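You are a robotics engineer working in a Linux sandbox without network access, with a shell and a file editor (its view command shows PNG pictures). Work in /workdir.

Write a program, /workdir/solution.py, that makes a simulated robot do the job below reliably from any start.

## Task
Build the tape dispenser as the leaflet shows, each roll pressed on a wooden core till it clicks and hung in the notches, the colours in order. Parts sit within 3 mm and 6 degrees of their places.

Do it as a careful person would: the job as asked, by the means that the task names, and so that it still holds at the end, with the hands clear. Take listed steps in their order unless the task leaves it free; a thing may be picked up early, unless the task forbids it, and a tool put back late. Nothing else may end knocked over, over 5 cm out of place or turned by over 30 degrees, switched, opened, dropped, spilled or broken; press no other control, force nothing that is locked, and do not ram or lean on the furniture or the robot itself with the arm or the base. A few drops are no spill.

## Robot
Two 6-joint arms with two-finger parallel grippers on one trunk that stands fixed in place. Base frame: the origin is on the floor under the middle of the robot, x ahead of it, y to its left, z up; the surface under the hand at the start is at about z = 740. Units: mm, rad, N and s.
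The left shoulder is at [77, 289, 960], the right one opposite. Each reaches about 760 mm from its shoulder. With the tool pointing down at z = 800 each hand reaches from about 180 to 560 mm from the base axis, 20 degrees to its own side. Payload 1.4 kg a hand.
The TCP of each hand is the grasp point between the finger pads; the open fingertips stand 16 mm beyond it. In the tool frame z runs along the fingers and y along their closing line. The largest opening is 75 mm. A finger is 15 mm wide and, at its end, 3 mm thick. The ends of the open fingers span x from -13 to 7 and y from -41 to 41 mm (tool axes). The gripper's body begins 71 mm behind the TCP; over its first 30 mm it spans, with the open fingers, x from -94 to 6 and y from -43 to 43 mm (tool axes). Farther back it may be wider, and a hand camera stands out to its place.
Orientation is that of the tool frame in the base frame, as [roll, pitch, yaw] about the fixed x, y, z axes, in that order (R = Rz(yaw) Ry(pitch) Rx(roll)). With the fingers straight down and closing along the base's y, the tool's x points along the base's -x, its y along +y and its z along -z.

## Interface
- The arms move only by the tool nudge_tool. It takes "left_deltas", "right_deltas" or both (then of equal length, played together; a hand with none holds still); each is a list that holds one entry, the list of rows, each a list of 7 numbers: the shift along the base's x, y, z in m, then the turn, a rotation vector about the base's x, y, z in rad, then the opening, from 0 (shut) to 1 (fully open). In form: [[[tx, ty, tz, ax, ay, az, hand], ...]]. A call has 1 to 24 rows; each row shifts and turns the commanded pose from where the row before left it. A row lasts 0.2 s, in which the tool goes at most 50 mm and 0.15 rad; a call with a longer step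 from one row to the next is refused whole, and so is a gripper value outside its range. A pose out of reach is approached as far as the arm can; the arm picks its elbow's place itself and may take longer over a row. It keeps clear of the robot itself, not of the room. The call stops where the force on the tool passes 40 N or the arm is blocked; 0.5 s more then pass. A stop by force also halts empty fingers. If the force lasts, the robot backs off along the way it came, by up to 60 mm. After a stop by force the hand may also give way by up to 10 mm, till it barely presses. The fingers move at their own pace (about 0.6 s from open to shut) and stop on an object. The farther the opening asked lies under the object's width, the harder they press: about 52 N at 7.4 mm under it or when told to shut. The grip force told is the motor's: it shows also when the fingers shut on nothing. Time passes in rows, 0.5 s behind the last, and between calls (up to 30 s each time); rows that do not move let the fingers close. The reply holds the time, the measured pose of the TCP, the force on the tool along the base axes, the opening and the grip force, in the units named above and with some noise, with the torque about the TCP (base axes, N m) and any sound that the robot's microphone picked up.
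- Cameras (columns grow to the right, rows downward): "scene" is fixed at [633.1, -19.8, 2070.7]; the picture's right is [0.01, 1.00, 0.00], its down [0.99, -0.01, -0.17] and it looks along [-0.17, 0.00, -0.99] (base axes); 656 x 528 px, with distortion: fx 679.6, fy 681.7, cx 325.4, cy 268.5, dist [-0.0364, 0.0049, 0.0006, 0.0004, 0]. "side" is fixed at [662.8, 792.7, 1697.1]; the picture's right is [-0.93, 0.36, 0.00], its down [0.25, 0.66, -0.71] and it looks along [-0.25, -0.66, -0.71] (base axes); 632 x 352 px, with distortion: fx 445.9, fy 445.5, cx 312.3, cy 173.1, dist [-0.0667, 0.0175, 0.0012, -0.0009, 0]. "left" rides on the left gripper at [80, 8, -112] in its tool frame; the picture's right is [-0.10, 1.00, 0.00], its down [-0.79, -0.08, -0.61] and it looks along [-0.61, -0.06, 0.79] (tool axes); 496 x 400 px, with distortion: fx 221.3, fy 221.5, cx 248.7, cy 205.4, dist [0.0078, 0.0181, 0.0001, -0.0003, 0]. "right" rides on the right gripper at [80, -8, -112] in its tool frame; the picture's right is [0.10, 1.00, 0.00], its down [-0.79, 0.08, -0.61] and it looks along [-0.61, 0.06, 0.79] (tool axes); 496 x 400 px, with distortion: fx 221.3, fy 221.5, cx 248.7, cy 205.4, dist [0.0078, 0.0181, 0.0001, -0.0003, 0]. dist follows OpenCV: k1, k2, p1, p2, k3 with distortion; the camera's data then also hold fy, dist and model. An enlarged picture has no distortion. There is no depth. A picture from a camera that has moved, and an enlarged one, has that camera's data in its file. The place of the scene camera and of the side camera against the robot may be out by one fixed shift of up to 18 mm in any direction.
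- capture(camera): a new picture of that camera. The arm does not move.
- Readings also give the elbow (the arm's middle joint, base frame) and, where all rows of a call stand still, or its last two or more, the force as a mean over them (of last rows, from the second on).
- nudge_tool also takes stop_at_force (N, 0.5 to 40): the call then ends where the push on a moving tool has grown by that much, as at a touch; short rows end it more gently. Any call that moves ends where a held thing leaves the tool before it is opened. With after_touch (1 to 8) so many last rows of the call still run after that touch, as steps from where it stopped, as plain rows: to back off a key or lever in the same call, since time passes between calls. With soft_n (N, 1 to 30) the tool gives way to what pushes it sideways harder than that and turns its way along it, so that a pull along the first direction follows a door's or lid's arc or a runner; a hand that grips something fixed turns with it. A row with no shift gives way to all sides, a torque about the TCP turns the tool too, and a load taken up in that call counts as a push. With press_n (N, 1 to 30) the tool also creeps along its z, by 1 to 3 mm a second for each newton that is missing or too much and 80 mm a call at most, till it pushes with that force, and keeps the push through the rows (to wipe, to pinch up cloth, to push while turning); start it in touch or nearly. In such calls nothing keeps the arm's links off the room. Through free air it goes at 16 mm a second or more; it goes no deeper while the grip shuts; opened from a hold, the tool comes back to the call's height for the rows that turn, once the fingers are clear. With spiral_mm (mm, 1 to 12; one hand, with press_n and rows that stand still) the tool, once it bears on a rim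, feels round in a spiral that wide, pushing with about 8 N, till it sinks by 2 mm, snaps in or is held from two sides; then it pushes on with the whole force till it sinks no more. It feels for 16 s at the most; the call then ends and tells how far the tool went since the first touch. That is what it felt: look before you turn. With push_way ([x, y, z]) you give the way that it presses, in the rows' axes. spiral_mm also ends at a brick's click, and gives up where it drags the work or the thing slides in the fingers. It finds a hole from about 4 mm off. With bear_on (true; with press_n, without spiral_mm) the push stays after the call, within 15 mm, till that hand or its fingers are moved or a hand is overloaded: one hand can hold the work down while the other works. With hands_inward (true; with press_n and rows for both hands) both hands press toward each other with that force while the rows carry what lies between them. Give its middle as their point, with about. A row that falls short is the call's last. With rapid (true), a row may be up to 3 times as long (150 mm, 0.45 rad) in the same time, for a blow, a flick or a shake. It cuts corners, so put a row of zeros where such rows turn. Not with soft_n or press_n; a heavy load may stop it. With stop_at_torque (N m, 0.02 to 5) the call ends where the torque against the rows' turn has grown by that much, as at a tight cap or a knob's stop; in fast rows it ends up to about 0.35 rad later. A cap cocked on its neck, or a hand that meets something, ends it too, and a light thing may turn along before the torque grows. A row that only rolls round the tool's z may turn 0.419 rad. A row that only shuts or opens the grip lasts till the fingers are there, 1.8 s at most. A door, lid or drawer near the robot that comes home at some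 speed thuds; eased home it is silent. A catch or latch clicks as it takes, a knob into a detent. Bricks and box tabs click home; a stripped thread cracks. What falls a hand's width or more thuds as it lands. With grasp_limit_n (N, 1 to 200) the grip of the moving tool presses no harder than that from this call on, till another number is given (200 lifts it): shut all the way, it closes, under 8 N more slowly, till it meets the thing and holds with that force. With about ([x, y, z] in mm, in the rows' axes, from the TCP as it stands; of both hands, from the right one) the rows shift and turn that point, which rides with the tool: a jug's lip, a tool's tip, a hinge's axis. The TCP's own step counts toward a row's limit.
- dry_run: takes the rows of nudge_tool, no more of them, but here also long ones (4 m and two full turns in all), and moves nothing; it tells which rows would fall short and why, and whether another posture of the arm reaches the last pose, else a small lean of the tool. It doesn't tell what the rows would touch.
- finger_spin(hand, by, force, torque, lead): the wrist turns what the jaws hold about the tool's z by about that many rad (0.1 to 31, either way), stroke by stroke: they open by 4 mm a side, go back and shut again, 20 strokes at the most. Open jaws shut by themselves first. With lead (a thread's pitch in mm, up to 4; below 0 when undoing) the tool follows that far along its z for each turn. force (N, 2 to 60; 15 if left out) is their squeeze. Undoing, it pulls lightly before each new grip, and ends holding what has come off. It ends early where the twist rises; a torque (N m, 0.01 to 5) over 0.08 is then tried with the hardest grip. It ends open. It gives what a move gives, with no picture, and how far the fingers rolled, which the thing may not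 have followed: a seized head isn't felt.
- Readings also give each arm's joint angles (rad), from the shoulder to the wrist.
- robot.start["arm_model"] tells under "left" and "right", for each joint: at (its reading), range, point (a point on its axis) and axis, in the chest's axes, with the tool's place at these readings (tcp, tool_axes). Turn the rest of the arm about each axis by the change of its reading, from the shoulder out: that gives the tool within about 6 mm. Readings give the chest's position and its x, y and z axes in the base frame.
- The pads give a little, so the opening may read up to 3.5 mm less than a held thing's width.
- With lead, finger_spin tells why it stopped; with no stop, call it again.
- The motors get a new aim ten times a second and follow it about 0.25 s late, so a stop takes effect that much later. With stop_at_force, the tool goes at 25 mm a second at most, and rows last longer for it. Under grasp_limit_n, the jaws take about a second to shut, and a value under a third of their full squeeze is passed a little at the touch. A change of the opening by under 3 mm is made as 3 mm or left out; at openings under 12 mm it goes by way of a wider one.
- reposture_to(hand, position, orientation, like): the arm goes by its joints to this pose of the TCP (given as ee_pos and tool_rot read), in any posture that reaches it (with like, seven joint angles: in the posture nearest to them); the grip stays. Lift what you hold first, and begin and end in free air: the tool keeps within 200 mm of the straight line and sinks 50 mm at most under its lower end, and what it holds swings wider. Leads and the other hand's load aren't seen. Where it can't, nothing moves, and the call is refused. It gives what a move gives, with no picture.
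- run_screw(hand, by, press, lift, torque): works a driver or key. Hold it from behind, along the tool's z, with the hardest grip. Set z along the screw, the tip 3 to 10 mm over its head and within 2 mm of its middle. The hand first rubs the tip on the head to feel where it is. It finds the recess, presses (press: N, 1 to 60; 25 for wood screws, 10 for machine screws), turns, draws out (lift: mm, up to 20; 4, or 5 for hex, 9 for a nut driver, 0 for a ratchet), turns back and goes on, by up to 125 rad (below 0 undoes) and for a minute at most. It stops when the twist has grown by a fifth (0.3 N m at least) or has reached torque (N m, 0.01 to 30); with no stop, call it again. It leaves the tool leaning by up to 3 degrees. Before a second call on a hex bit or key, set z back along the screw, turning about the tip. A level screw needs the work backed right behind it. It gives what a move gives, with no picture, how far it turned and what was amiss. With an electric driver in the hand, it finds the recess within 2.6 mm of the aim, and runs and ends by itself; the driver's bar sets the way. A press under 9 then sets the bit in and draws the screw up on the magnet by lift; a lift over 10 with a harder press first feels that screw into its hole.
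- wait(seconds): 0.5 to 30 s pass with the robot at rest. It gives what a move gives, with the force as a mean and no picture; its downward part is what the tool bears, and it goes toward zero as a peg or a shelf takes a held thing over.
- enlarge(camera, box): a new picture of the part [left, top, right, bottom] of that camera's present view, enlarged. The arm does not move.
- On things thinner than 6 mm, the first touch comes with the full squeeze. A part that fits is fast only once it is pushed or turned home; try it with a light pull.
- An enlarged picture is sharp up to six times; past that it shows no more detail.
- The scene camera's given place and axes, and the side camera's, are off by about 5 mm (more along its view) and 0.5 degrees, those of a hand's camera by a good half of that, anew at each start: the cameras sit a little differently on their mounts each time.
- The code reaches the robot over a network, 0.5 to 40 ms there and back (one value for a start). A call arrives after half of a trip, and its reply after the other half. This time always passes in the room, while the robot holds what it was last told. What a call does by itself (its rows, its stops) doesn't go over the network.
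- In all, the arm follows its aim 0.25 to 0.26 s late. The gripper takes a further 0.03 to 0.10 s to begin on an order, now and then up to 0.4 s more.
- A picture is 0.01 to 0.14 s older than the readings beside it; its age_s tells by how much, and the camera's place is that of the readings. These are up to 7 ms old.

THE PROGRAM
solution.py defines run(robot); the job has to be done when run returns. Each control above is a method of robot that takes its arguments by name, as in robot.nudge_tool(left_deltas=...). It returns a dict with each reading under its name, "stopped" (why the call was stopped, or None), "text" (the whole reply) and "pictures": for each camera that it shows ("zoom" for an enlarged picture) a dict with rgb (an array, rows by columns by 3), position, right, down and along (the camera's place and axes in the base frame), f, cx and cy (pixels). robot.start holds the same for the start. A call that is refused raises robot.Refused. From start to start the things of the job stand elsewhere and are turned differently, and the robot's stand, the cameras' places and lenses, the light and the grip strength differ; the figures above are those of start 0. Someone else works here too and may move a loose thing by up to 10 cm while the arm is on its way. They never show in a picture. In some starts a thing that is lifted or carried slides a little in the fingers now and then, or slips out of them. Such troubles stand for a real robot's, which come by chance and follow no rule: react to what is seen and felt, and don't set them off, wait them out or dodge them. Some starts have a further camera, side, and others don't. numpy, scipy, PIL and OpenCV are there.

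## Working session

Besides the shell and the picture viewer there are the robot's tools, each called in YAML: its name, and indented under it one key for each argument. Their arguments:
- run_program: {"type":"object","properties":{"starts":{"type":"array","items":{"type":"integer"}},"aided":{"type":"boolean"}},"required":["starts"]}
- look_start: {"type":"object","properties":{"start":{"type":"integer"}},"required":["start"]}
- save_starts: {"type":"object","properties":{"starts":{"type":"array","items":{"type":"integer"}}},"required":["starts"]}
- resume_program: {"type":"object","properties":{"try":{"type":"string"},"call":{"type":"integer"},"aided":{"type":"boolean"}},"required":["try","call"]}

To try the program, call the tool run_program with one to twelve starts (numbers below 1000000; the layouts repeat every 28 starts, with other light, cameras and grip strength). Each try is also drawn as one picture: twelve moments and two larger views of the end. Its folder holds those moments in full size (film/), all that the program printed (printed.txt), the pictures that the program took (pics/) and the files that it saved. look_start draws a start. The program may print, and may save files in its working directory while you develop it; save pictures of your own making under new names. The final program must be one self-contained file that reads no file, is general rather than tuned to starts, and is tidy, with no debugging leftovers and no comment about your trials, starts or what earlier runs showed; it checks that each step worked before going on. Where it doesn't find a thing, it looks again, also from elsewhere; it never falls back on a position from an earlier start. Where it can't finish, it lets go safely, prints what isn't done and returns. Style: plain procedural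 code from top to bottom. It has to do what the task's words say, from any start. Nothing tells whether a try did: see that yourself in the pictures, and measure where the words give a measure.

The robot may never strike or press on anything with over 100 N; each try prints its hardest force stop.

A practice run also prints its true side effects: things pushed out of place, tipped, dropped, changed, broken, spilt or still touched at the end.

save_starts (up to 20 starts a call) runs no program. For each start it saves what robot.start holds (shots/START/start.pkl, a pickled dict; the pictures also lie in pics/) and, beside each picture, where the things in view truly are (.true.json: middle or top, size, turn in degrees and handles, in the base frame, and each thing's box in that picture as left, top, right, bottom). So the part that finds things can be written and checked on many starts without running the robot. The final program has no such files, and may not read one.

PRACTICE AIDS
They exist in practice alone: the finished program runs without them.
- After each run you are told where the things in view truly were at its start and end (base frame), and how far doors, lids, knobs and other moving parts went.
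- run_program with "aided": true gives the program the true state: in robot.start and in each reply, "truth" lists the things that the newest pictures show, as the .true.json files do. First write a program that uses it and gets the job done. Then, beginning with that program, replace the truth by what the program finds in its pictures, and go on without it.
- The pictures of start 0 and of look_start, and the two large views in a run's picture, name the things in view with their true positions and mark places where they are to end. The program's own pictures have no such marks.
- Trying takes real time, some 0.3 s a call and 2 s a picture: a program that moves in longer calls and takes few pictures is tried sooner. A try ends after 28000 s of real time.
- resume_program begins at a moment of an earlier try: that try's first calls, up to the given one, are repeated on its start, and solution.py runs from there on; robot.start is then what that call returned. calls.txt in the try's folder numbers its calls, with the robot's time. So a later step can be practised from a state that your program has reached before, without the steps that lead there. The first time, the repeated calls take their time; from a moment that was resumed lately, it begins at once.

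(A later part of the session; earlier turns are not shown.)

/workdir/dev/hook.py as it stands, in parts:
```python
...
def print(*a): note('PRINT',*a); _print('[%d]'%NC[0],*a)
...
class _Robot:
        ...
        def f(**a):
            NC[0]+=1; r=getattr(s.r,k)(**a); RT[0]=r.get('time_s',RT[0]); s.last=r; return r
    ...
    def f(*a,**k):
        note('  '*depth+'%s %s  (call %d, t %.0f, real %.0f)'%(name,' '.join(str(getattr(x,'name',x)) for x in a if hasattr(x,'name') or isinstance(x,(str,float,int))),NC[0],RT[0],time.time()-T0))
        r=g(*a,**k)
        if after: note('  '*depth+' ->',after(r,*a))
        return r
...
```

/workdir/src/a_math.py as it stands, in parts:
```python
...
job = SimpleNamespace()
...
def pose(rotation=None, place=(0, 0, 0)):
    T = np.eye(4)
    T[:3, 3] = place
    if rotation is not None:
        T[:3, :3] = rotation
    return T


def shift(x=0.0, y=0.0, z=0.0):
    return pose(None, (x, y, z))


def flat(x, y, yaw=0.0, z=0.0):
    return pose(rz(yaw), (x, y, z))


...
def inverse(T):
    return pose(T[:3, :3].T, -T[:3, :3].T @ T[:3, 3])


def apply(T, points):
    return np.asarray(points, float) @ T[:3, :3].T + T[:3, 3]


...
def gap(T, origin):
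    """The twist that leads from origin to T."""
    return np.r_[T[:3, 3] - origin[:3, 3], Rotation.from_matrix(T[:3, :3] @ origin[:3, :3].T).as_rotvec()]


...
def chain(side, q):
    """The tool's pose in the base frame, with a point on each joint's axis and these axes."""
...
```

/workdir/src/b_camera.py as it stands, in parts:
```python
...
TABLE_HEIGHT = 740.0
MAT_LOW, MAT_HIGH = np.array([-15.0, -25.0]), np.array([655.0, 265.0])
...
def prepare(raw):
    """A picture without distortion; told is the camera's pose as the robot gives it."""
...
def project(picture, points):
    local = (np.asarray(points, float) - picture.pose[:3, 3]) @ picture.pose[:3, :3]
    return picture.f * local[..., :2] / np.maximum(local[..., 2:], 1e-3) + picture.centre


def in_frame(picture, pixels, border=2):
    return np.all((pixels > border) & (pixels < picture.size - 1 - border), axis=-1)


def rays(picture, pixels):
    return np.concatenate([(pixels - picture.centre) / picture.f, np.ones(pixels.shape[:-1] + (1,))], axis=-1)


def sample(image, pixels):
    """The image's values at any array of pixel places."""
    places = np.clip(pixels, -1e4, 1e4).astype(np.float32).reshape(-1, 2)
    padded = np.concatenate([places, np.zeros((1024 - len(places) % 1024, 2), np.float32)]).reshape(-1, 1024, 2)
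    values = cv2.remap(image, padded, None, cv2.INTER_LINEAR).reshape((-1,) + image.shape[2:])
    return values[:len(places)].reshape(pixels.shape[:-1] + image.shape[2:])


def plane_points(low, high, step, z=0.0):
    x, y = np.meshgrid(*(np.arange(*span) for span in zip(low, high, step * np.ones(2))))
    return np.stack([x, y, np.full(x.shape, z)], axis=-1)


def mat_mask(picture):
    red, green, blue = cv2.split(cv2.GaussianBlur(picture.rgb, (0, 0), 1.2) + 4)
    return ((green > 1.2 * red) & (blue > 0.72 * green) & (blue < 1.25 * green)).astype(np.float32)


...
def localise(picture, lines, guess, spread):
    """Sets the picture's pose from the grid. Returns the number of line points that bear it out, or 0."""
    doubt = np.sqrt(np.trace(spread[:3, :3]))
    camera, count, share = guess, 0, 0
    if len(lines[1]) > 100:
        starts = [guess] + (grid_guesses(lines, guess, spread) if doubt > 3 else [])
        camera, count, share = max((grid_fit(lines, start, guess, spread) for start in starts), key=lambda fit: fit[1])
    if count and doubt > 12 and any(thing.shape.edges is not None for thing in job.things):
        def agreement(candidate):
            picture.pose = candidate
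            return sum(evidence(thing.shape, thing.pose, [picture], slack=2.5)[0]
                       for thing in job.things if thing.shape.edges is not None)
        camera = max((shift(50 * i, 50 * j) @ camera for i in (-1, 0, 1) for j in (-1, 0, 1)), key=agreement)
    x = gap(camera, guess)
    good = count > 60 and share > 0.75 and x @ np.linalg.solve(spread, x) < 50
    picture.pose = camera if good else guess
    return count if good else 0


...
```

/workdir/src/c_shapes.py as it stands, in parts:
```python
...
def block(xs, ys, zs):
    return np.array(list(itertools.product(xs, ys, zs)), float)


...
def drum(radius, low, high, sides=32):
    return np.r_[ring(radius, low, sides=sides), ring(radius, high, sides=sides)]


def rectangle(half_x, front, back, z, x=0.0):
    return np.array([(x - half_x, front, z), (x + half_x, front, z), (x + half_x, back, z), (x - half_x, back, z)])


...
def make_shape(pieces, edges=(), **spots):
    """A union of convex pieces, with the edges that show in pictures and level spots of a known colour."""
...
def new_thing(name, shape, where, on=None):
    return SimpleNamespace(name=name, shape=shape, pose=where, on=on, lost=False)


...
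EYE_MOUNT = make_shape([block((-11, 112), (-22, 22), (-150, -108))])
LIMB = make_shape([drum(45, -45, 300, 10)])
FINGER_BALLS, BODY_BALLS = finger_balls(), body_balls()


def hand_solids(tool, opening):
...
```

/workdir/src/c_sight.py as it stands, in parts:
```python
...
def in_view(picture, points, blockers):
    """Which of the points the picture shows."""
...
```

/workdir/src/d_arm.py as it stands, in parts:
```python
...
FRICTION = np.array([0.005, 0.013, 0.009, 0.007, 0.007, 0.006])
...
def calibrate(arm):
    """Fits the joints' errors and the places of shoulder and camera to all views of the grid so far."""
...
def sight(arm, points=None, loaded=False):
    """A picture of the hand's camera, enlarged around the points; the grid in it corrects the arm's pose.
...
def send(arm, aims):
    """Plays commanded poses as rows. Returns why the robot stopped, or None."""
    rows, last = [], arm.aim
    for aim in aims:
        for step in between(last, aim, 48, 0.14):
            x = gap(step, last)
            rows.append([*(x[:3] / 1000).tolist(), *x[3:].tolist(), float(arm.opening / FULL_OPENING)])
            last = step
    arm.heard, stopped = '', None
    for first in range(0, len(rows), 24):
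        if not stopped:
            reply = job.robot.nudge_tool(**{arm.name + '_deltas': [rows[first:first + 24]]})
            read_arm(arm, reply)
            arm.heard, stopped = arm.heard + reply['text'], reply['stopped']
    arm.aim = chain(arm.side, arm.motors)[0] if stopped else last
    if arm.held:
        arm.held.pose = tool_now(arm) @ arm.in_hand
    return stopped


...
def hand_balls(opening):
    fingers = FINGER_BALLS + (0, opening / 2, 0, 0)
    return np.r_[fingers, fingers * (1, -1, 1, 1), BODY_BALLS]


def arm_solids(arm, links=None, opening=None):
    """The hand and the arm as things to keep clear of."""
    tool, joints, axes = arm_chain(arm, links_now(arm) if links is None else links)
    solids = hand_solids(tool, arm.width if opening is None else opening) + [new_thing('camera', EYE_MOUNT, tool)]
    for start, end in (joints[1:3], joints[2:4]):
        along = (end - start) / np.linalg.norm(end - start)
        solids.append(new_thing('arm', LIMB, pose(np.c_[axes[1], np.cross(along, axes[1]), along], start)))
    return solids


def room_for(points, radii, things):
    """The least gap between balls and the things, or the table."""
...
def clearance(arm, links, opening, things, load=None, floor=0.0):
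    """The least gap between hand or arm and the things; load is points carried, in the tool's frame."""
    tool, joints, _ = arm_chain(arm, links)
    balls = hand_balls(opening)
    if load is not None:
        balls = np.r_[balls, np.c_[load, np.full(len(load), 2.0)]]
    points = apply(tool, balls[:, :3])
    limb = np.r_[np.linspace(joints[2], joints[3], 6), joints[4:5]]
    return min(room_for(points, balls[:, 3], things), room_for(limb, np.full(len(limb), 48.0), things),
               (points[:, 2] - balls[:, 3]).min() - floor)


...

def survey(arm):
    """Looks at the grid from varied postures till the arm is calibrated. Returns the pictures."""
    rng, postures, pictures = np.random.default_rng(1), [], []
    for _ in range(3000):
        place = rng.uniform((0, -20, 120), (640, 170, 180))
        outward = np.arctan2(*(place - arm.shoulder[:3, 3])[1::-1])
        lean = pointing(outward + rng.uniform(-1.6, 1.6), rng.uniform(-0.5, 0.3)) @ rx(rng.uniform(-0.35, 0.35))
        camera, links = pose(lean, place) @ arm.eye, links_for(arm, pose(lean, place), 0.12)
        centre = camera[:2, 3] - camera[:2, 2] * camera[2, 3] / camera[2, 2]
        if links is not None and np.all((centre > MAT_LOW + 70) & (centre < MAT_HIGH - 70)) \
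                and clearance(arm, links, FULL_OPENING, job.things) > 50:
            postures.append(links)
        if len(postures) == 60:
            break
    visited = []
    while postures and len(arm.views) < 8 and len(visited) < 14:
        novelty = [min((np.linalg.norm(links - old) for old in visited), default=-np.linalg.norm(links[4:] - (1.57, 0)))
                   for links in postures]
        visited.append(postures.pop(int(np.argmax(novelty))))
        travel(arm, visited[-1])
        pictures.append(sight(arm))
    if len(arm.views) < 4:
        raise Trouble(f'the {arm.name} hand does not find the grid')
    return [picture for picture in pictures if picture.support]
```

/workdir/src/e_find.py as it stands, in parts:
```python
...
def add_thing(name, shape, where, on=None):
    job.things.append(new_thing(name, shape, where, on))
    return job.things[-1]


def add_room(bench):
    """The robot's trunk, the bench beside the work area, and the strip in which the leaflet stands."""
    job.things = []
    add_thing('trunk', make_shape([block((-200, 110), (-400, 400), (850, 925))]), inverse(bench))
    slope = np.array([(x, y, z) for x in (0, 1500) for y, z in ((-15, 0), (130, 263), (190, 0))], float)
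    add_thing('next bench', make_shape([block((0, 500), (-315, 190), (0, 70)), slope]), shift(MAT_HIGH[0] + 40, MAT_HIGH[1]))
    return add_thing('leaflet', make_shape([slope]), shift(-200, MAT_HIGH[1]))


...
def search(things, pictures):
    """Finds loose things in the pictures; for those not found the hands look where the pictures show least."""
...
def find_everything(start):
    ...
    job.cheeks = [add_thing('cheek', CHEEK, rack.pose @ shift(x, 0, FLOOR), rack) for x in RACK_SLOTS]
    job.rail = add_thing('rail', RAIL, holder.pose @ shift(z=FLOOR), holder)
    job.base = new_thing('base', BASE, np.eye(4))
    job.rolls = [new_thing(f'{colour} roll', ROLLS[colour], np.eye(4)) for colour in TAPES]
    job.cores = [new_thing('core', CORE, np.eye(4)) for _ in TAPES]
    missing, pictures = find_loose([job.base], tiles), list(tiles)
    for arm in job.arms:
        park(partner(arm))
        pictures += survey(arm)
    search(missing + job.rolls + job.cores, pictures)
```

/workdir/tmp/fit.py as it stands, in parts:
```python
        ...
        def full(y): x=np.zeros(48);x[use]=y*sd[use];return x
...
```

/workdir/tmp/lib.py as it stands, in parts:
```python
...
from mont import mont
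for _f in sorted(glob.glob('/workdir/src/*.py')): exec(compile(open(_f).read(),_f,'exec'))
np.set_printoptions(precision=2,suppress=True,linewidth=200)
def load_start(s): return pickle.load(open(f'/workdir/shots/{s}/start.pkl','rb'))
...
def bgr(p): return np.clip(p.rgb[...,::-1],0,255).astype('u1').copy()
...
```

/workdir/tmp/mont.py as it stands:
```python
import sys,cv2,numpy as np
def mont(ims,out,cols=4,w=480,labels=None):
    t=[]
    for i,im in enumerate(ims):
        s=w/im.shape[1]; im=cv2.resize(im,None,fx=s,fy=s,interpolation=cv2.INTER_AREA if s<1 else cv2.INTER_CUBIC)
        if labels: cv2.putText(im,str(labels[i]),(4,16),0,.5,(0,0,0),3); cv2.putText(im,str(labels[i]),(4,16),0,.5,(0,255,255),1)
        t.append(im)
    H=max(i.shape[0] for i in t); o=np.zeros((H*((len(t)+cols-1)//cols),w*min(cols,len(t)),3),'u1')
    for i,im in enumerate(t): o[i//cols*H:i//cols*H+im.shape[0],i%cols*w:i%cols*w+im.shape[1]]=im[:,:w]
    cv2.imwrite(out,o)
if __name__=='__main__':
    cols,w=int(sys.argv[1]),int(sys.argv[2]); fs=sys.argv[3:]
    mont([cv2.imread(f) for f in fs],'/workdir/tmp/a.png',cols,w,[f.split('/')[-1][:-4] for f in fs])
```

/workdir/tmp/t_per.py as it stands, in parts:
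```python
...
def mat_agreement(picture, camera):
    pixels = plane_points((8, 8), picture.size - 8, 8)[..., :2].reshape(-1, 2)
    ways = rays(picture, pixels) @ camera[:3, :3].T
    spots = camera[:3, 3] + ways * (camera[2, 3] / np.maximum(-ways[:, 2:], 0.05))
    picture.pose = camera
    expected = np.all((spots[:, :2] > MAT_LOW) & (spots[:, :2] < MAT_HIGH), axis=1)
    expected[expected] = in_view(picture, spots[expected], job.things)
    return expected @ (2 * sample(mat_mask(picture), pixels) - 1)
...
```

View /workdir/tmp/a.png

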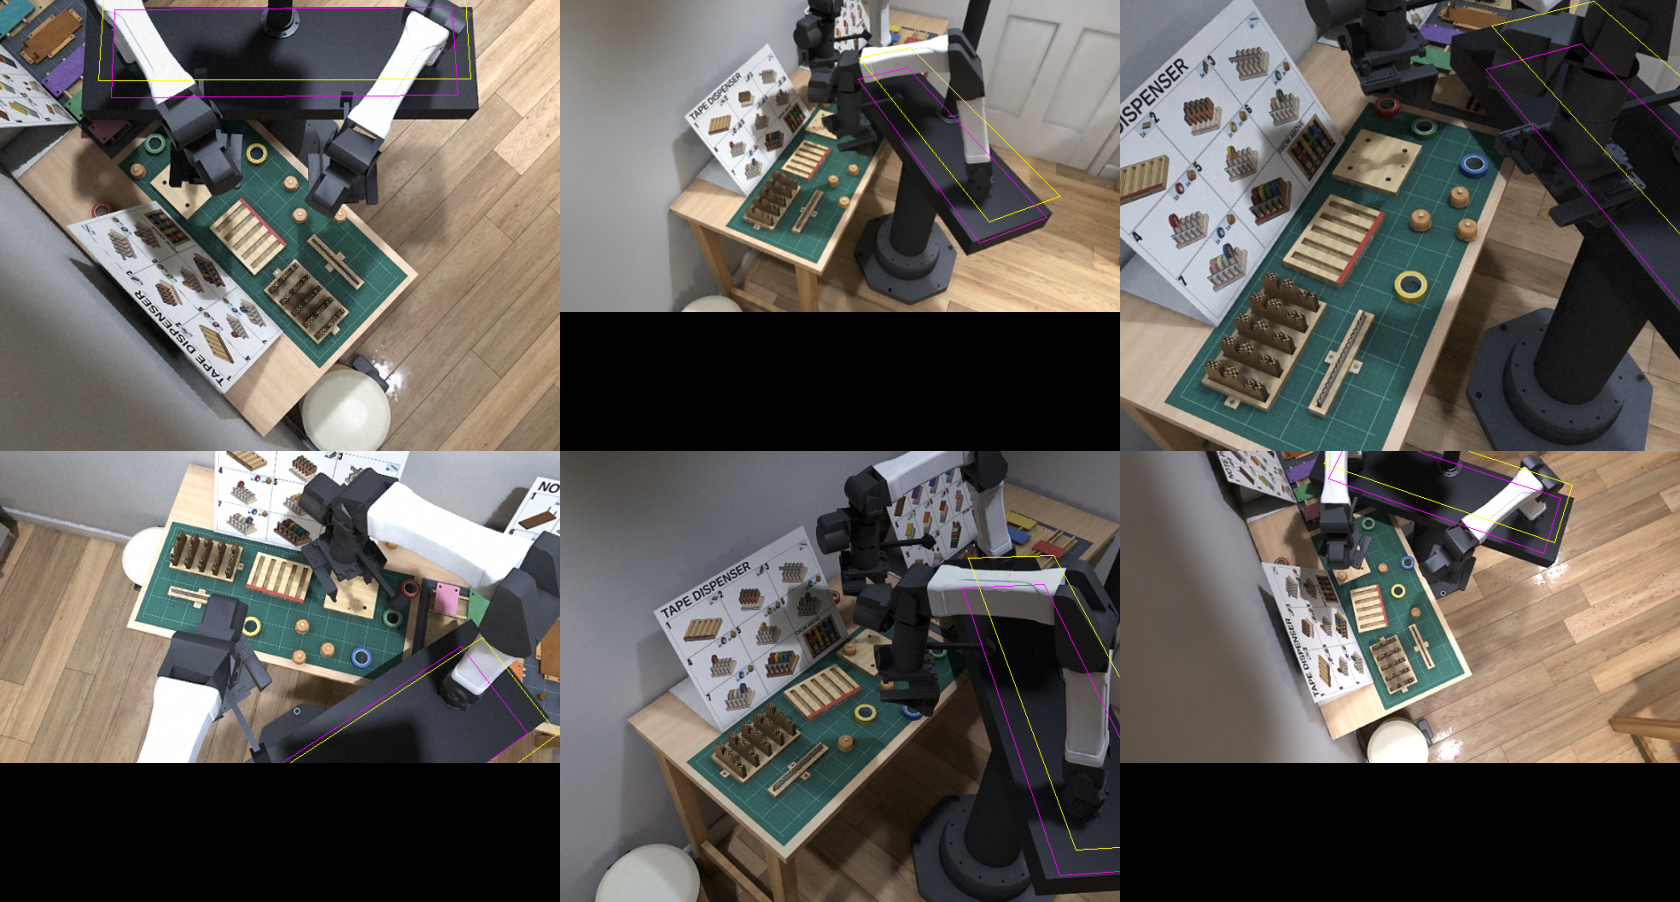

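```bash
cd /workdir && python - <<'E'
exec(open('/workdir/tmp/lib.py').read())
from scipy.optimize import minimize
P=[]
for s in range(28):
    for cam,raw in load_start(s)['pictures'].items():
        if cam in('scene','side'):
            p=prepare(raw); p.pose=p.told; p.g=cv2.GaussianBlur(np.log(p.rgb.mean(2)+10),(0,0),1.5); p.dark=cv2.GaussianBlur((p.rgb.max(2)<70).astype('f4'),(0,0),1.5); P.append(p)
def score(v):
    x0,x1,Y,z0,z1=v; sh=block((x0,x1),(-Y,Y),(z0,z1)); t=0
    for p in P:
        h=cv2.convexHull(project(p,sh).astype('f4'))[:,0]
        for a,b in zip(h,np.roll(h,-1,0)):
            n=(b-a)[::-1]*(1,-1)/np.linalg.norm(b-a); q=np.linspace(a,b,int(np.linalg.norm(b-a)/6)+2); q=q[in_frame(p,q,6)]
            if len(q): t+=(sample(p.dark,q-3*n)-sample(p.dark,q+3*n)).sum()
    return -t
best=None
for z1 in(780,820,860):
    r=minimize(score,[-120,150,430,z1-50,z1],method='Nelder-Mead',options=dict(maxfev=500,initial_simplex=np.array([-120,150,430,z1-50,z1])+np.r_[np.zeros((1,5)),np.eye(5)*25])); print(r.x,r.fun)
    if best is None or r.fun<best.fun: best=r
x0,x1,Y,z0,z1=best.x; ims=[]
for p in P[:6]:
    im=bgr(p)
    for z,c in((z1,(0,255,255)),(z0,(255,0,255))): cv2.polylines(im,[project(p,rectangle((x1-x0)/2,-Y,Y,z,(x0+x1)/2)).astype('i4')],True,c,1)
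    ims.append(im)
mont(ims[:3],'tmp/a.png',3,500)
E
```

```text
[-112.93  166.55  432.06  718.98  851.25] -847.2808227539062
[-108.56  168.28  437.2   816.78  852.05] -1191.4346923828125
[-74.02 167.08 429.45 800.97 872.95] -1466.3115234375
```

View /workdir/tmp/a.png

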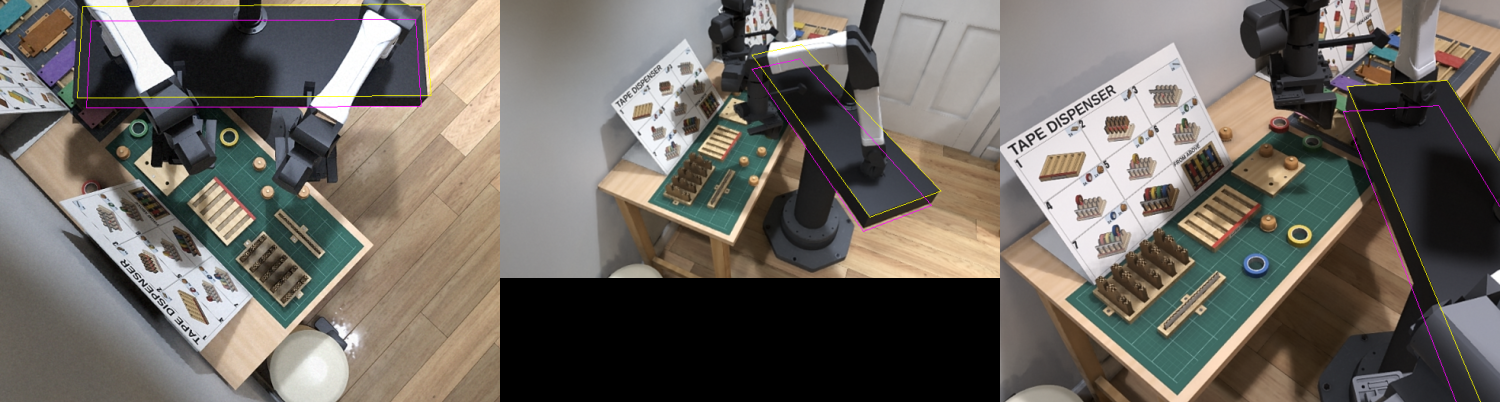

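```bash
cd /workdir && python - <<'E'
exec(open('/workdir/tmp/lib.py').read())
rows,ok=pickle.load(open('tmp/body.pkl','rb'))
def boxd(P,lo,hi): 
    d=np.maximum(lo-P,P-hi); return np.linalg.norm(np.maximum(d,0),axis=-1)+np.minimum(d.max(-1),0)
B=hand_balls(75)
def room(side,q,B=B[:-4]):
    T,J,A=chain(side,q); P=apply(T,B[:,:3]); r=B[:,3]
    d=boxd(P,np.array([-75,-430,800]),np.array([165,430,875]))-r
    e=np.hypot(np.hypot(P[:,0]-60,np.abs(P[:,1])-300),np.maximum(P[:,2]-990,0))-r-45
    u=J[2]-J[1]; t=np.clip((P-J[1])@u/(u@u),0,1); f=np.linalg.norm(P-J[1]-t[:,None]*u,axis=1)-r-35
    u=J[3]-J[2]; t=np.clip((P-J[2])@u/(u@u),0,.8); g=np.linalg.norm(P-J[2]-t[:,None]*u,axis=1)-r-35
    m=np.hypot(P[:,0],P[:,1])-r-25
    return np.array([d.min(),e.min(),f.min(),g.min(),m.min()]),B[d.argmin()],P[d.argmin()]
RB=np.array([room(s,b)[0] for s,a,b in rows]); RA=np.array([room(s,a)[0] for s,a,b in rows])
print(np.sort(RB.min(1)).round()); print(np.sort(RA.min(1)).round())
for (s,a,b),r in zip(rows,RB):
    if r.min()>8: print(s,b,r.round(),room(s,b,B)[0].round(),*room(s,b)[1:])
E
```

```text
[-44. -43. -36. -34. -34. -34. -32. -32. -28. -27. -26. -25. -23. -21. -21. -21. -20. -20. -20. -20. -19. -19. -19. -18. -17. -17. -17. -16. -16. -16. -16. -16. -16. -15. -15. -15. -15. -15. -15.
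 -15. -15. -15. -14. -14. -14. -14. -13. -13. -13. -13. -12. -12. -12. -12. -12. -12. -12. -12. -12. -12. -11. -11. -11. -11. -11. -11. -11. -10. -10. -10. -10. -10. -10.  -9.  -9.  -9.  -9.  -9.
  -9.  -9.  -9.  -8.  -8.  -8.  -8.  -8.  -7.  -7.  -7.  -6.  -6.  -6.  -5.  -5.  -5.  -5.  -5.  -5.  -4.  -4.  -4.  -4.  -4.  -4.  -4.  -3.  -3.  -3.  -3.  -3.  -2.  -2.  -2.  -1.  -1.  -1.  -1.
  -1.  -0.  -0.   1.   1.   1.   1.   1.   2.   2.   2.   3.   4.   5.   5.   5.   5.   5.   7.   7.   8.   9.  11.  12.  12.  14.  14.  15.  15.  16.  16.  16.  16.  17.  18.  19.  19.  20.  20.
  21.  21.  22.  22.  22.  27.  29.  29.  33.  35.  37.  41.]
[-24. -23. -21. -20. -20. -15. -14. -13. -13. -12. -12. -11. -10. -10. -10.  -9.  -9.  -9.  -8.  -8.  -7.  -7.  -7.  -7.  -7.  -6.  -5.  -5.  -4.  -4.  -4.  -4.  -4.  -4.  -4.  -4.  -3.  -3.  -3.
  -3.  -3.  -2.  -2.  -2.  -2.  -2.  -2.  -2.  -1.  -1.  -1.  -1.  -1.  -1.  -1.  -1.  -1.  -0.  -0.  -0.  -0.   1.   1.   1.   1.   1.   1.   1.   1.   1.   2.   2.   2.   2.   2.   2.   2.   2.
   2.   2.   2.   2.   3.   3.   3.   3.   3.   3.   4.   4.   4.   5.   5.   5.   5.   5.   6.   6.   6.   6.   6.   7.   7.   7.   7.   7.   7.   7.   7.   8.   8.   8.   8.   8.   9.   9.   9.
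   9.   9.   9.   9.   9.  10.  10.  11.  11.  12.  12.  12.  12.  13.  13.  14.  14.  14.  15.  15.  15.  16.  16.  16.  16.  17.  18.  18.  19.  19.  19.  20.  20.  20.  21.  22.  23.  23.  24.
  25.  26.  27.  28.  30.  30.  34.  34.  34.  35.  39.  40.]
1.0 [-0.05 -0.97  2.58  1.07  1.48 -0.66] [ 28.   8.  10.  12. 261.] [ 28.   8.  10.  12. 261.] [  6.  -40.5  16.    0. ] [167.15 285.99 902.45]
1.0 [ 1.44  0.73  0.74  1.05  2.2  -1.08] [178.  74. 202.  16. 136.] [178.  74. 174.  16. 136.] [-22.25 -43.62  -5.     0.84] [ 218.46 -196.43 1045.59]
1.0 [0.73 0.35 2.31 1.01 2.49 1.26] [ 27.  99.  97.  21. 203.] [-35.  76.  97.  21. 161.] [  20.    0. -133.   14.] [193.3  167.39 905.12]
1.0 [-0.04 -0.63  2.46  0.87  1.29 -0.22] [ 84.  61.  71.  19. 271.] [ 84. -20. -11.  19. 271.] [  6.  -40.5  16.    0. ] [231.53 228.28 926.29]
1.0 [-0.08 -0.28  2.74  1.18  2.86  1.7 ] [ 24.  20.  19.  21. 279.] [-38. -10.  19.  21. 272.] [  6.   -45.9  -21.     1.48] [169.76 436.   899.21]
1.0 [ 1.51  0.82  1.1   0.65  2.48 -0.65] [ 60.  11. 221.  31. 148.] [ 60.  11. 160.  31. 129.] [-43.   -48.7  -28.     1.76] [ 175.87 -233.41  935.99]
1.0 [0.94 0.35 2.28 0.56 2.19 0.7 ] [ 18. 163. 167.  29. 166.] [-27. 106. 118.  29. 126.] [  20.    0. -133.   14.] [184.09 107.68 901.19]
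1.0 [ 0.01 -0.86  2.46  0.83  1.29 -0.06] [122.  55.  73.  20. 257.] [109. -32. -14.  20. 257.] [  6.  -40.5  16.    0. ] [242.18 212.91 968.84]
1.0 [ 1.76 -0.26  2.92 -0.7   2.77  0.88] [ 32. 100.  95.  44.  29.] [-28. 100.  95.  44.  -4.] [  6.    60.5  -60.     3.04] [121.19  91.55 910.35]
1.0 [ 0.56 -1.22  2.67  0.53  2.98  0.02] [160.  29.  53.  42. 208.] [ 79. -28. -21.  42. 208.] [  20.    0. -133.   14.] [ 125.    297.85 1049.48]
1.0 [ 0.8   0.55  2.3  -0.21  1.3   1.2 ] [ 49. 231. 199.  35. 191.] [-23. 231. 199.  35. 106.] [  20.    0. -133.   14.] [227.99  32.89 877.68]
1.0 [-0.17  1.26  2.27  0.6   0.51  0.25] [ 22.  42. 142.  35. 185.] [-16.  42.  61.  35. 185.] [  20.    0. -133.   14.] [201.27 287.11 801.21]
1.0 [ 1.08 -0.34  2.41  1.11  2.34  0.55] [ 43.  64.  65.  16. 130.] [ 43. -11. -10.  16. 130.] [  6.   -43.     0.     0.64] [192.88 202.71 909.18]
1.0 [-0.51 -0.8   2.47  0.89  2.05  0.22] [ 79.  51.  67.  20. 321.] [ 79. -32. -17.  20. 270.] [  6.  -37.5  16.    0. ] [205.25 428.98 943.27]
1.0 [ 1.65 -0.44  2.34  1.39  2.6   0.61] [86. 57. 58.  9. 93.] [ 86. -20. -25.   9.  93.] [  6.  -40.5  16.    0. ] [174.61 180.53 960.36]
1.0 [0.58 0.09 2.55 0.32 2.42 0.68] [ 44. 129. 128.  37. 229.] [-34.  69.  98.  37. 201.] [  20.    0. -133.   14.] [215.32 194.91 903.12]
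-1.0 [-0.05 -0.14  2.44  0.92  1.82  0.28] [ 18.  76.  70.  17. 316.] [ 18.  -2.  -6.  17. 250.] [  6.  -40.5  16.    0. ] [ 182.87 -376.24  863.83]
-1.0 [ 1.5  -0.12  2.75 -0.6   2.34  0.2 ] [ 22. 134. 128.  38.  43.] [-38. 134. 128.  38.  43.] [ 6.   41.12 12.    0.16] [171.26  48.44 896.4 ]
-1.0 [0.49 0.21 2.49 0.81 2.28 0.17] [ 12.  79.  70.  24. 246.] [ 12.  -6. -17.  24. 246.] [  6.    60.5  -68.     3.36] [ 180.37 -250.01  856.43]
-1.0 [0.83 1.09 1.9  1.17 2.4  0.62] [ 27. 118. 159.  15. 198.] [-39.  88.  91.  15. 167.] [  20.    0. -133.   14.] [ 205.68 -138.3   829.06]
-1.0 [0.58 1.04 2.09 1.03 2.13 0.55] [ 21.  44. 141.  16. 241.] [-27.  44.  72.  16. 189.] [  3.  24. -75.   8.] [ 187.69 -227.94  781.44]
-1.0 [ 0.32 -0.73  2.41  1.03  2.13  0.23] [ 95.  52.  67.  16. 242.] [ 95. -31. -17.  16. 242.] [ 6.  40.5 16.   0. ] [ 233.88 -299.15  940.8 ]
-1.0 [0.58 0.11 2.44 1.2  2.45 0.13] [ 23.  52.  52.  14. 221.] [ 23.   8. -27.  14. 221.] [ 6.  40.5 16.   0. ] [ 180.01 -353.58  892.11]
-1.0 [1.54 0.46 1.43 0.35 2.72 0.63] [170.  76. 238.  41.  91.] [ 86.  76. 238.  41.  91.] [ 6.   43.62 -5.    0.84] [ 199.75  231.85 1042.15]
-1.0 [0.6  0.63 2.28 0.88 2.09 0.92] [ 15.  77. 112.  20. 223.] [-29.  76.  96.  20. 152.] [  20.    0. -133.   14.] [ 194.12 -175.37  869.52]
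-1.0 [-0.05 -0.58  2.47  0.91  2.22  0.4 ] [ 73.  58.  65.  21. 299.] [ 73. -16. -13.  21. 251.] [  6.  -37.5  16.    0. ] [ 193.11 -429.06  942.55]
-1.0 [0.67 0.78 1.97 1.21 2.26 1.49] [ 50. 122. 143.  12. 229.] [-19. 122. 143.  12. 149.] [  6.   -60.5  -60.     3.04] [ 218.36 -215.63  863.29]
-1.0 [ 0.88  0.88  2.16 -0.76  1.01  1.55] [ 56. 199. 223.  33. 197.] [-25. 199. 223.  33. 119.] [  20.    0. -133.   14.] [234.58  22.58 844.84]
-1.0 [1.23 1.15 0.85 0.77 1.97 1.63] [ 32.  95. 215.  22. 243.] [-28.  15. 215.  22. 243.] [  20.    0. -133.   14.] [203.3  242.98 900.78]
-1.0 [ 0.07 -0.65  2.62  0.82  2.53 -0.14] [ 53.  35.  45.  27. 273.] [ 53. -26. -17.  27. 273.] [ 6.  40.5 16.   0. ] [ 195.74 -421.5   917.61]
-1.0 [-0.03  0.68  2.34  0.71  0.72 -0.6 ] [ 14. 103. 126.  29. 217.] [-39.  24.  61.  29. 217.] [ 6.  40.5 16.   0. ] [ 179.12 -162.09  807.23]
```

```bash
cd /workdir && python - <<'E'
def edit(p,*pairs):
    s=open('/workdir/src/'+p).read()
    for a,b in pairs:
        assert s.count(a)==1,(p,a,s.count(a))
        s=s.replace(a,b)
    open('/workdir/src/'+p,'w').write(s)
import inspect
open('/workdir/tmp/ed.py','w').write('''def edit(p,*pairs):
    p=p if '/' in p else 'src/'+p
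    s=open('/workdir/'+p).read()
    for a,b in pairs:
        assert s.count(a)==1,(p,a,s.count(a))
        s=s.replace(a,b)
    open('/workdir/'+p,'w').write(s)
def redo(p,name,new):
    """replace a whole top-level def"""
    import re
    p=p if '/' in p else 'src/'+p
    s=open('/workdir/'+p).read()
    m=re.search(r'^def %s\\(.*?(?=^\\S|\\Z)'%name,s,re.S|re.M); assert m,name
    s=s[:m.start()]+(new.strip('\\n')+'\\n\\n\\n' if new.strip() else '')+s[m.end():]
    open('/workdir/'+p,'w').write(s)
''')
exec(open('/workdir/tmp/ed.py').read())
s=open('/workdir/src/b_camera.py').read()
a=s[s.index("    if count and doubt > 12"):s.index("    x = gap(camera, guess)\n    good")]
edit('b_camera.py',(a,''))
edit('c_shapes.py',("LIMB = make_shape([drum(45, -45, 300, 10)])\n","""LIMB = make_shape([drum(45, -45, 300, 10)])
TRUNK = make_shape([block((-75, 165), (-430, 430), (800, 875)), drum(30, 800, 1800, 8)]
                   + [drum(50, 800, 1000, 8) + (60, y, 0) for y in (-300, 300)])
"""))
edit('e_find.py',("add_thing('trunk', make_shape([block((-200, 110), (-400, 400), (850, 925))]), inverse(bench))","job.trunk = add_thing('trunk', TRUNK, inverse(bench))"),
("""        pictures += survey(arm)
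""","""        pictures += survey(arm)
    left, right = (arm.shoulder[:3, 3] for arm in job.arms)
    job.trunk.pose = flat(*(left + right)[:2] / 2, np.arctan2(*(left - right)[1::-1]) - np.pi / 2, -TABLE_HEIGHT) @ shift(-60)
"""))
edit('d_arm.py',("""            arm.heard, stopped = arm.heard + reply['text'], reply['stopped']
    arm.aim = chain(arm.side, arm.motors)[0] if stopped else last
""","""            arm.heard, stopped = arm.heard + reply['text'], reply['stopped'] or 'out of reach' in reply['text']
    arm.aim = last
    if stopped:
        arm.aim = chain(arm.side, arm.motors + arm.lag[:, 0] * (not reply['stopped']))[0]
        arm.lag_doubt[:, 0, 0] += FRICTION ** 2
"""),
("""    return min(room_for(points, balls[:, 3], things), room_for(limb, np.full(len(limb), 48.0), things),
               (points[:, 2] - balls[:, 3]).min() - floor)
""","""    as_read, joints, axes = chain(arm.side, links - arm.link_fit[:6])
    body = [new_thing('trunk', TRUNK, np.eye(4)), limb_solid(joints[1], joints[2], axes[1])]
    return min(room_for(points, balls[:, 3], things), room_for(limb, np.full(len(limb), 48.0), things),
               (points[:, 2] - balls[:, 3]).min() - floor, room_for(apply(as_read, balls[:, :3]), balls[:, 3], body))
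"""),
("""    for start, end in (joints[1:3], joints[2:4]):
        along = (end - start) / np.linalg.norm(end - start)
        solids.append(new_thing('arm', LIMB, pose(np.c_[axes[1], np.cross(along, axes[1]), along], start)))
    return solids
""","""    return solids + [limb_solid(start, end, axes[1]) for start, end in (joints[1:3], joints[2:4])]
"""),
("def arm_solids(","""def limb_solid(start, end, hinge):
    along = (end - start) / np.linalg.norm(end - start)
    return new_thing('arm', LIMB, pose(np.c_[hinge, np.cross(along, hinge), along], start))


def arm_solids("""),
("""        pictures.append(sight(arm))
    if len""","""        pictures += [picture for picture in [sight(arm)] if picture.support]
        count_squares(arm, pictures)
    if len"""),
("    return [picture for picture in pictures if picture.support]","    return pictures"),
("def survey(arm):",'''def mat_agreement(picture, slip):
    """How much of a picture shows the mat where it should, were its camera shifted by slip."""
    moved = SimpleNamespace(**{**vars(picture), 'pose': slip @ picture.pose, 'hand': []})
    pixels = plane_points((8, 8), picture.size - 8, 8)[..., :2].reshape(-1, 2)
    ways = rays(picture, pixels) @ picture.pose[:3, :3].T
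    spots = moved.pose[:3, 3] + ways * (picture.pose[2, 3] / np.maximum(-ways[:, 2:], 0.05))
    expected = np.all((spots[:, :2] > MAT_LOW) & (spots[:, :2] < MAT_HIGH), axis=1)
    expected[expected] = in_view(moved, spots[expected], job.things)
    return expected @ (2 * sample(mat_mask(picture), pixels) - 1)


def count_squares(arm, pictures):
    """The grid repeats itself; the outline of the mat tells whether the arm's views are a square out."""
    slips = [shift(x, y) for x in (0, -50, 50) for y in (0, -50, 50)]
    slip = max(slips, key=lambda slip: sum(mat_agreement(picture, slip) for picture in pictures[:5]) - 20 * slip[:2, 3].any())
    if slip[:2, 3].any():
        for view in arm.views:
            view.camera = slip @ view.camera
        for picture in pictures:
            for placed in [picture] + picture.hand[:3]:
                placed.pose = slip @ placed.pose
        calibrate(arm)
        arm.drift = np.zeros(6)


def survey(arm):'''))
E
(python tmp/t_plan.py 0 6 7 12 13 21 > tmp/o1.txt 2>&1 &  python tmp/t_plan.py 9 10 15 16 24 27 > tmp/o2.txt 2>&1; wait); cat tmp/o1.txt tmp/o2.txt; ./mk.sh dev/hook.py
```

```text
 0 y  -1 L29/0.1 L29/0.1 L29/0.1 L29/0.1 L40/0.1 rail L10/0.4 cores R0/0.0 R10/0.0 R10/0.0 L19/0.1 rolls -- R0/0.2 R19/0.2 R19/0.2 hang 0.6/0.2 0.6/0.2 4s
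 6 y   0 R40/0.1 L40/0.2 L40/0.1 L29/0.1 L29/0.1 rail R19/0.5 cores R10/0.1 R0/0.0 R10/0.0 R10/0.0 rolls R0/0.2 R0/0.2 R40/0.9 R0/0.2 hang 0.2/0.2 0.2/0.2 3s
 7 y  99 L29/0.2 L40/0.2 L40/0.2 L50/0.3 L50/0.5 rail L0/1.8 cores L29/0.2 R10/0.1 R0/0.0 R0/0.0 rolls R0/0.2 R0/0.2 -- R0/0.2 hang 0.2/0.6 0.2/0.7 4s
12 y 133 -- -- -- -- -- rail -- cores R10/0.0 R40/0.4 R10/0.0 rolls -- R10/0.2 R10/0.2 R10/0.2 hang 0.7/0.2 0.7/0.2 3s
13 y  12 L29/0.1 L19/0.0 L19/0.0 L10/0.0 L10/0.0 rail L10/0.4 cores -- R40/0.3 R0/0.0 rolls R10/0.2 R19/0.3 R0/0.2 R0/0.2 hang 0.2/0.6 0.2/0.3 3s
21 y  -2 L19/0.0 L19/0.0 L19/0.0 L10/0.0 L10/0.0 rail L10/0.4 cores R10/0.0 R10/0.1 R29/0.2 rolls R10/0.2 R19/0.3 R0/0.2 R0/0.2 hang 0.2/0.2 0.2/0.2 4s
 9 y-101 -- -- -- -- -- rail L19/0.6 cores R10/0.0 R0/0.0 R0/0.0 rolls R10/0.3 R0/0.2 L10/0.2 R0/0.2 hang 0.2/0.7 0.2/0.8 4s
10 y  -5 L29/0.1 L29/0.1 L19/0.1 L19/0.0 L19/0.0 rail L10/0.5 cores R10/0.1 R10/0.0 R0/0.1 R19/0.1 rolls R0/0.2 R0/0.2 R29/0.5 R0/0.2 hang 0.2/0.2 0.2/0.2 4s
15 y -52 L29/0.1 L40/0.2 L40/0.2 L50/0.3 L50/0.4 rail L10/0.3 cores R19/0.1 R10/0.1 R10/0.1 R10/0.0 rolls R0/0.2 R0/0.2 R10/0.2 R19/0.2 hang 0.2/0.2 0.2/0.2 3s
16 y  91 L10/0.9 -- -- -- -- rail L10/0.4 cores L19/0.1 L19/0.1 R19/0.1 L19/0.1 rolls R0/0.2 R0/0.2 R0/0.2 R0/0.2 hang 0.4/0.4 0.2/0.2 4s
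24 y   2 L29/0.1 L29/0.1 L40/0.1 L40/0.1 L50/0.2 rail L10/0.6 cores R0/0.0 R29/0.4 R10/0.1 rolls R19/0.2 R0/0.2 R0/0.2 L10/0.3 hang 0.7/0.2 0.7/0.2 4s
27 y   5 L10/0.0 L10/0.0 L10/0.0 L10/0.0 L10/0.0 rail L0/0.5 cores R0/0.0 R0/0.0 L10/0.1 rolls R19/0.3 L10/0.2 R0/0.2 L10/0.2 hang 0.2/0.2 0.2/0.2 3s
```

run_program:
  starts: [21,10]

```text
start 21: the program ran to its end; ended at 648 s after 431 calls; force stops 0; side effects: disp cheek is still touched; picture: runs/018_start21/film.png
truly, at the start (base frame, mm): dispenser base middle [506.0, 61.0, 748.0], turned -92.0 degrees; notched cheek middle [515.0, 317.0, 772.0], turned -90.0 degrees; notched cheek middle [515.0, 281.0, 772.0], turned -90.0 degrees; notched cheek middle [515.0, 245.0, 772.0], turned -90.0 degrees; notched cheek middle [515.0, 209.0, 772.0], turned -90.0 degrees; notched cheek middle [515.0, 173.0, 772.0], turned -90.0 degrees; combed rail middle [405.0, 230.0, 757.0], turned -90.0 degrees; wooden core middle [385.0, -103.0, 754.0], turned -17.0 degrees; wooden core middle [444.0, -112.0, 756.0], turned -138.0 degrees; wooden core middle [612.0, -285.0, 754.0], turned -66.0 degrees; wooden core middle [479.0, -178.0, 761.0], turned -90.0 degrees; red tape roll middle [540.0, -273.0, 747.0], turned 65.0 degrees; yellow tape roll middle [387.0, 95.0, 747.0], turned -107.0 degrees; green tape roll middle [352.0, -245.0, 747.0], turned -99.0 degrees; blue tape roll middle [352.0, 18.0, 747.0], turned 102.0 degrees; front cover middle [397.0, -454.0, 755.0], turned -89.0 degrees
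truly, at the end (base frame, mm): dispenser base middle [524.0, 48.0, 748.0], turned -84.0 degrees; notched cheek middle [515.0, 317.0, 772.0], turned -90.0 degrees; notched cheek middle [515.0, 281.0, 772.0], turned -90.0 degrees; notched cheek middle [515.0, 245.0, 772.0], turned -90.0 degrees; notched cheek middle [515.0, 209.0, 772.0], turned -90.0 degrees; notched cheek middle [531.0, -10.0, 778.0], turned -85.0 degrees; combed rail middle [405.0, 230.0, 757.0], turned -90.0 degrees; wooden core middle [385.0, -103.0, 754.0], turned -17.0 degrees; wooden core middle [444.0, -112.0, 756.0], turned -138.0 degrees; wooden core middle [612.0, -285.0, 754.0], turned -66.0 degrees; wooden core middle [479.0, -178.0, 761.0], turned -90.0 degrees; red tape roll middle [540.0, -273.0, 747.0], turned 65.0 degrees; yellow tape roll middle [387.0, 95.0, 747.0], turned -107.0 degrees; green tape roll middle [352.0, -245.0, 747.0], turned -99.0 degrees; blue tape roll middle [352.0, 18.0, 747.0], turned 102.0 degrees; leaflet middle [683.0, 53.0, 873.0], turned -88.0 degrees
[168] mishap: the cheek does not go into the base
[254] mishap: the cheek does not go into the base
[344] mishap: the cheek does not go into the base
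[431] mishap: the cheek does not go into the base
[431] not done: gave up

start 10: the program ran to its end; ended at 644 s after 440 calls; force stops 0; side effects: disp cheek is still touched; picture: runs/018_start10/film.png
truly, at the start (base frame, mm): dispenser base middle [519.0, 19.0, 748.0], turned -95.0 degrees; notched cheek middle [515.0, 317.0, 772.0], turned -90.0 degrees; notched cheek middle [515.0, 281.0, 772.0], turned -90.0 degrees; notched cheek middle [515.0, 245.0, 772.0], turned -90.0 degrees; notched cheek middle [515.0, 209.0, 772.0], turned -90.0 degrees; notched cheek middle [515.0, 173.0, 772.0], turned -90.0 degrees; combed rail middle [405.0, 230.0, 757.0], turned -90.0 degrees; wooden core middle [550.0, -298.0, 754.0], turned 170.0 degrees; wooden core middle [411.0, 19.0, 754.0], turned 108.0 degrees; wooden core middle [559.0, -220.0, 754.0], turned 147.0 degrees; wooden core middle [398.0, 78.0, 754.0], turned 77.0 degrees; red tape roll middle [364.0, -83.0, 747.0], turned -88.0 degrees; yellow tape roll middle [335.0, 14.0, 747.0], turned -82.0 degrees; green tape roll middle [650.0, -234.0, 747.0], turned -29.0 degrees; blue tape roll middle [420.0, -211.0, 747.0], turned -56.0 degrees; orange paper block middle [385.0, -535.0, 755.0], turned -91.0 degrees
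truly, at the end (base frame, mm): dispenser base middle [523.0, 18.0, 748.0], turned -93.0 degrees; notched cheek middle [515.0, 317.0, 772.0], turned -90.0 degrees; notched cheek middle [515.0, 281.0, 772.0], turned -90.0 degrees; notched cheek middle [515.0, 245.0, 772.0], turned -90.0 degrees; notched cheek middle [515.0, 209.0, 772.0], turned -90.0 degrees; notched cheek middle [527.0, -42.0, 792.0], turned -93.0 degrees; combed rail middle [405.0, 230.0, 757.0], turned -90.0 degrees; wooden core middle [550.0, -298.0, 754.0], turned 170.0 degrees; wooden core middle [411.0, 19.0, 754.0], turned 108.0 degrees; wooden core middle [559.0, -220.0, 754.0], turned 147.0 degrees; wooden core middle [398.0, 78.0, 754.0], turned 77.0 degrees; red tape roll middle [364.0, -83.0, 747.0], turned -88.0 degrees; yellow tape roll middle [335.0, 14.0, 747.0], turned -82.0 degrees; green tape roll middle [650.0, -234.0, 747.0], turned -29.0 degrees; blue tape roll middle [420.0, -211.0, 747.0], turned -56.0 degrees; leaflet middle [691.0, 40.0, 873.0], turned -90.0 degrees
[166] mishap: the cheek does not go into the base
[252] mishap: the cheek does not go into the base
[338] mishap: the cheek does not go into the base
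[440] mishap: the cheek does not go into the base
[440] not done: gave up
```

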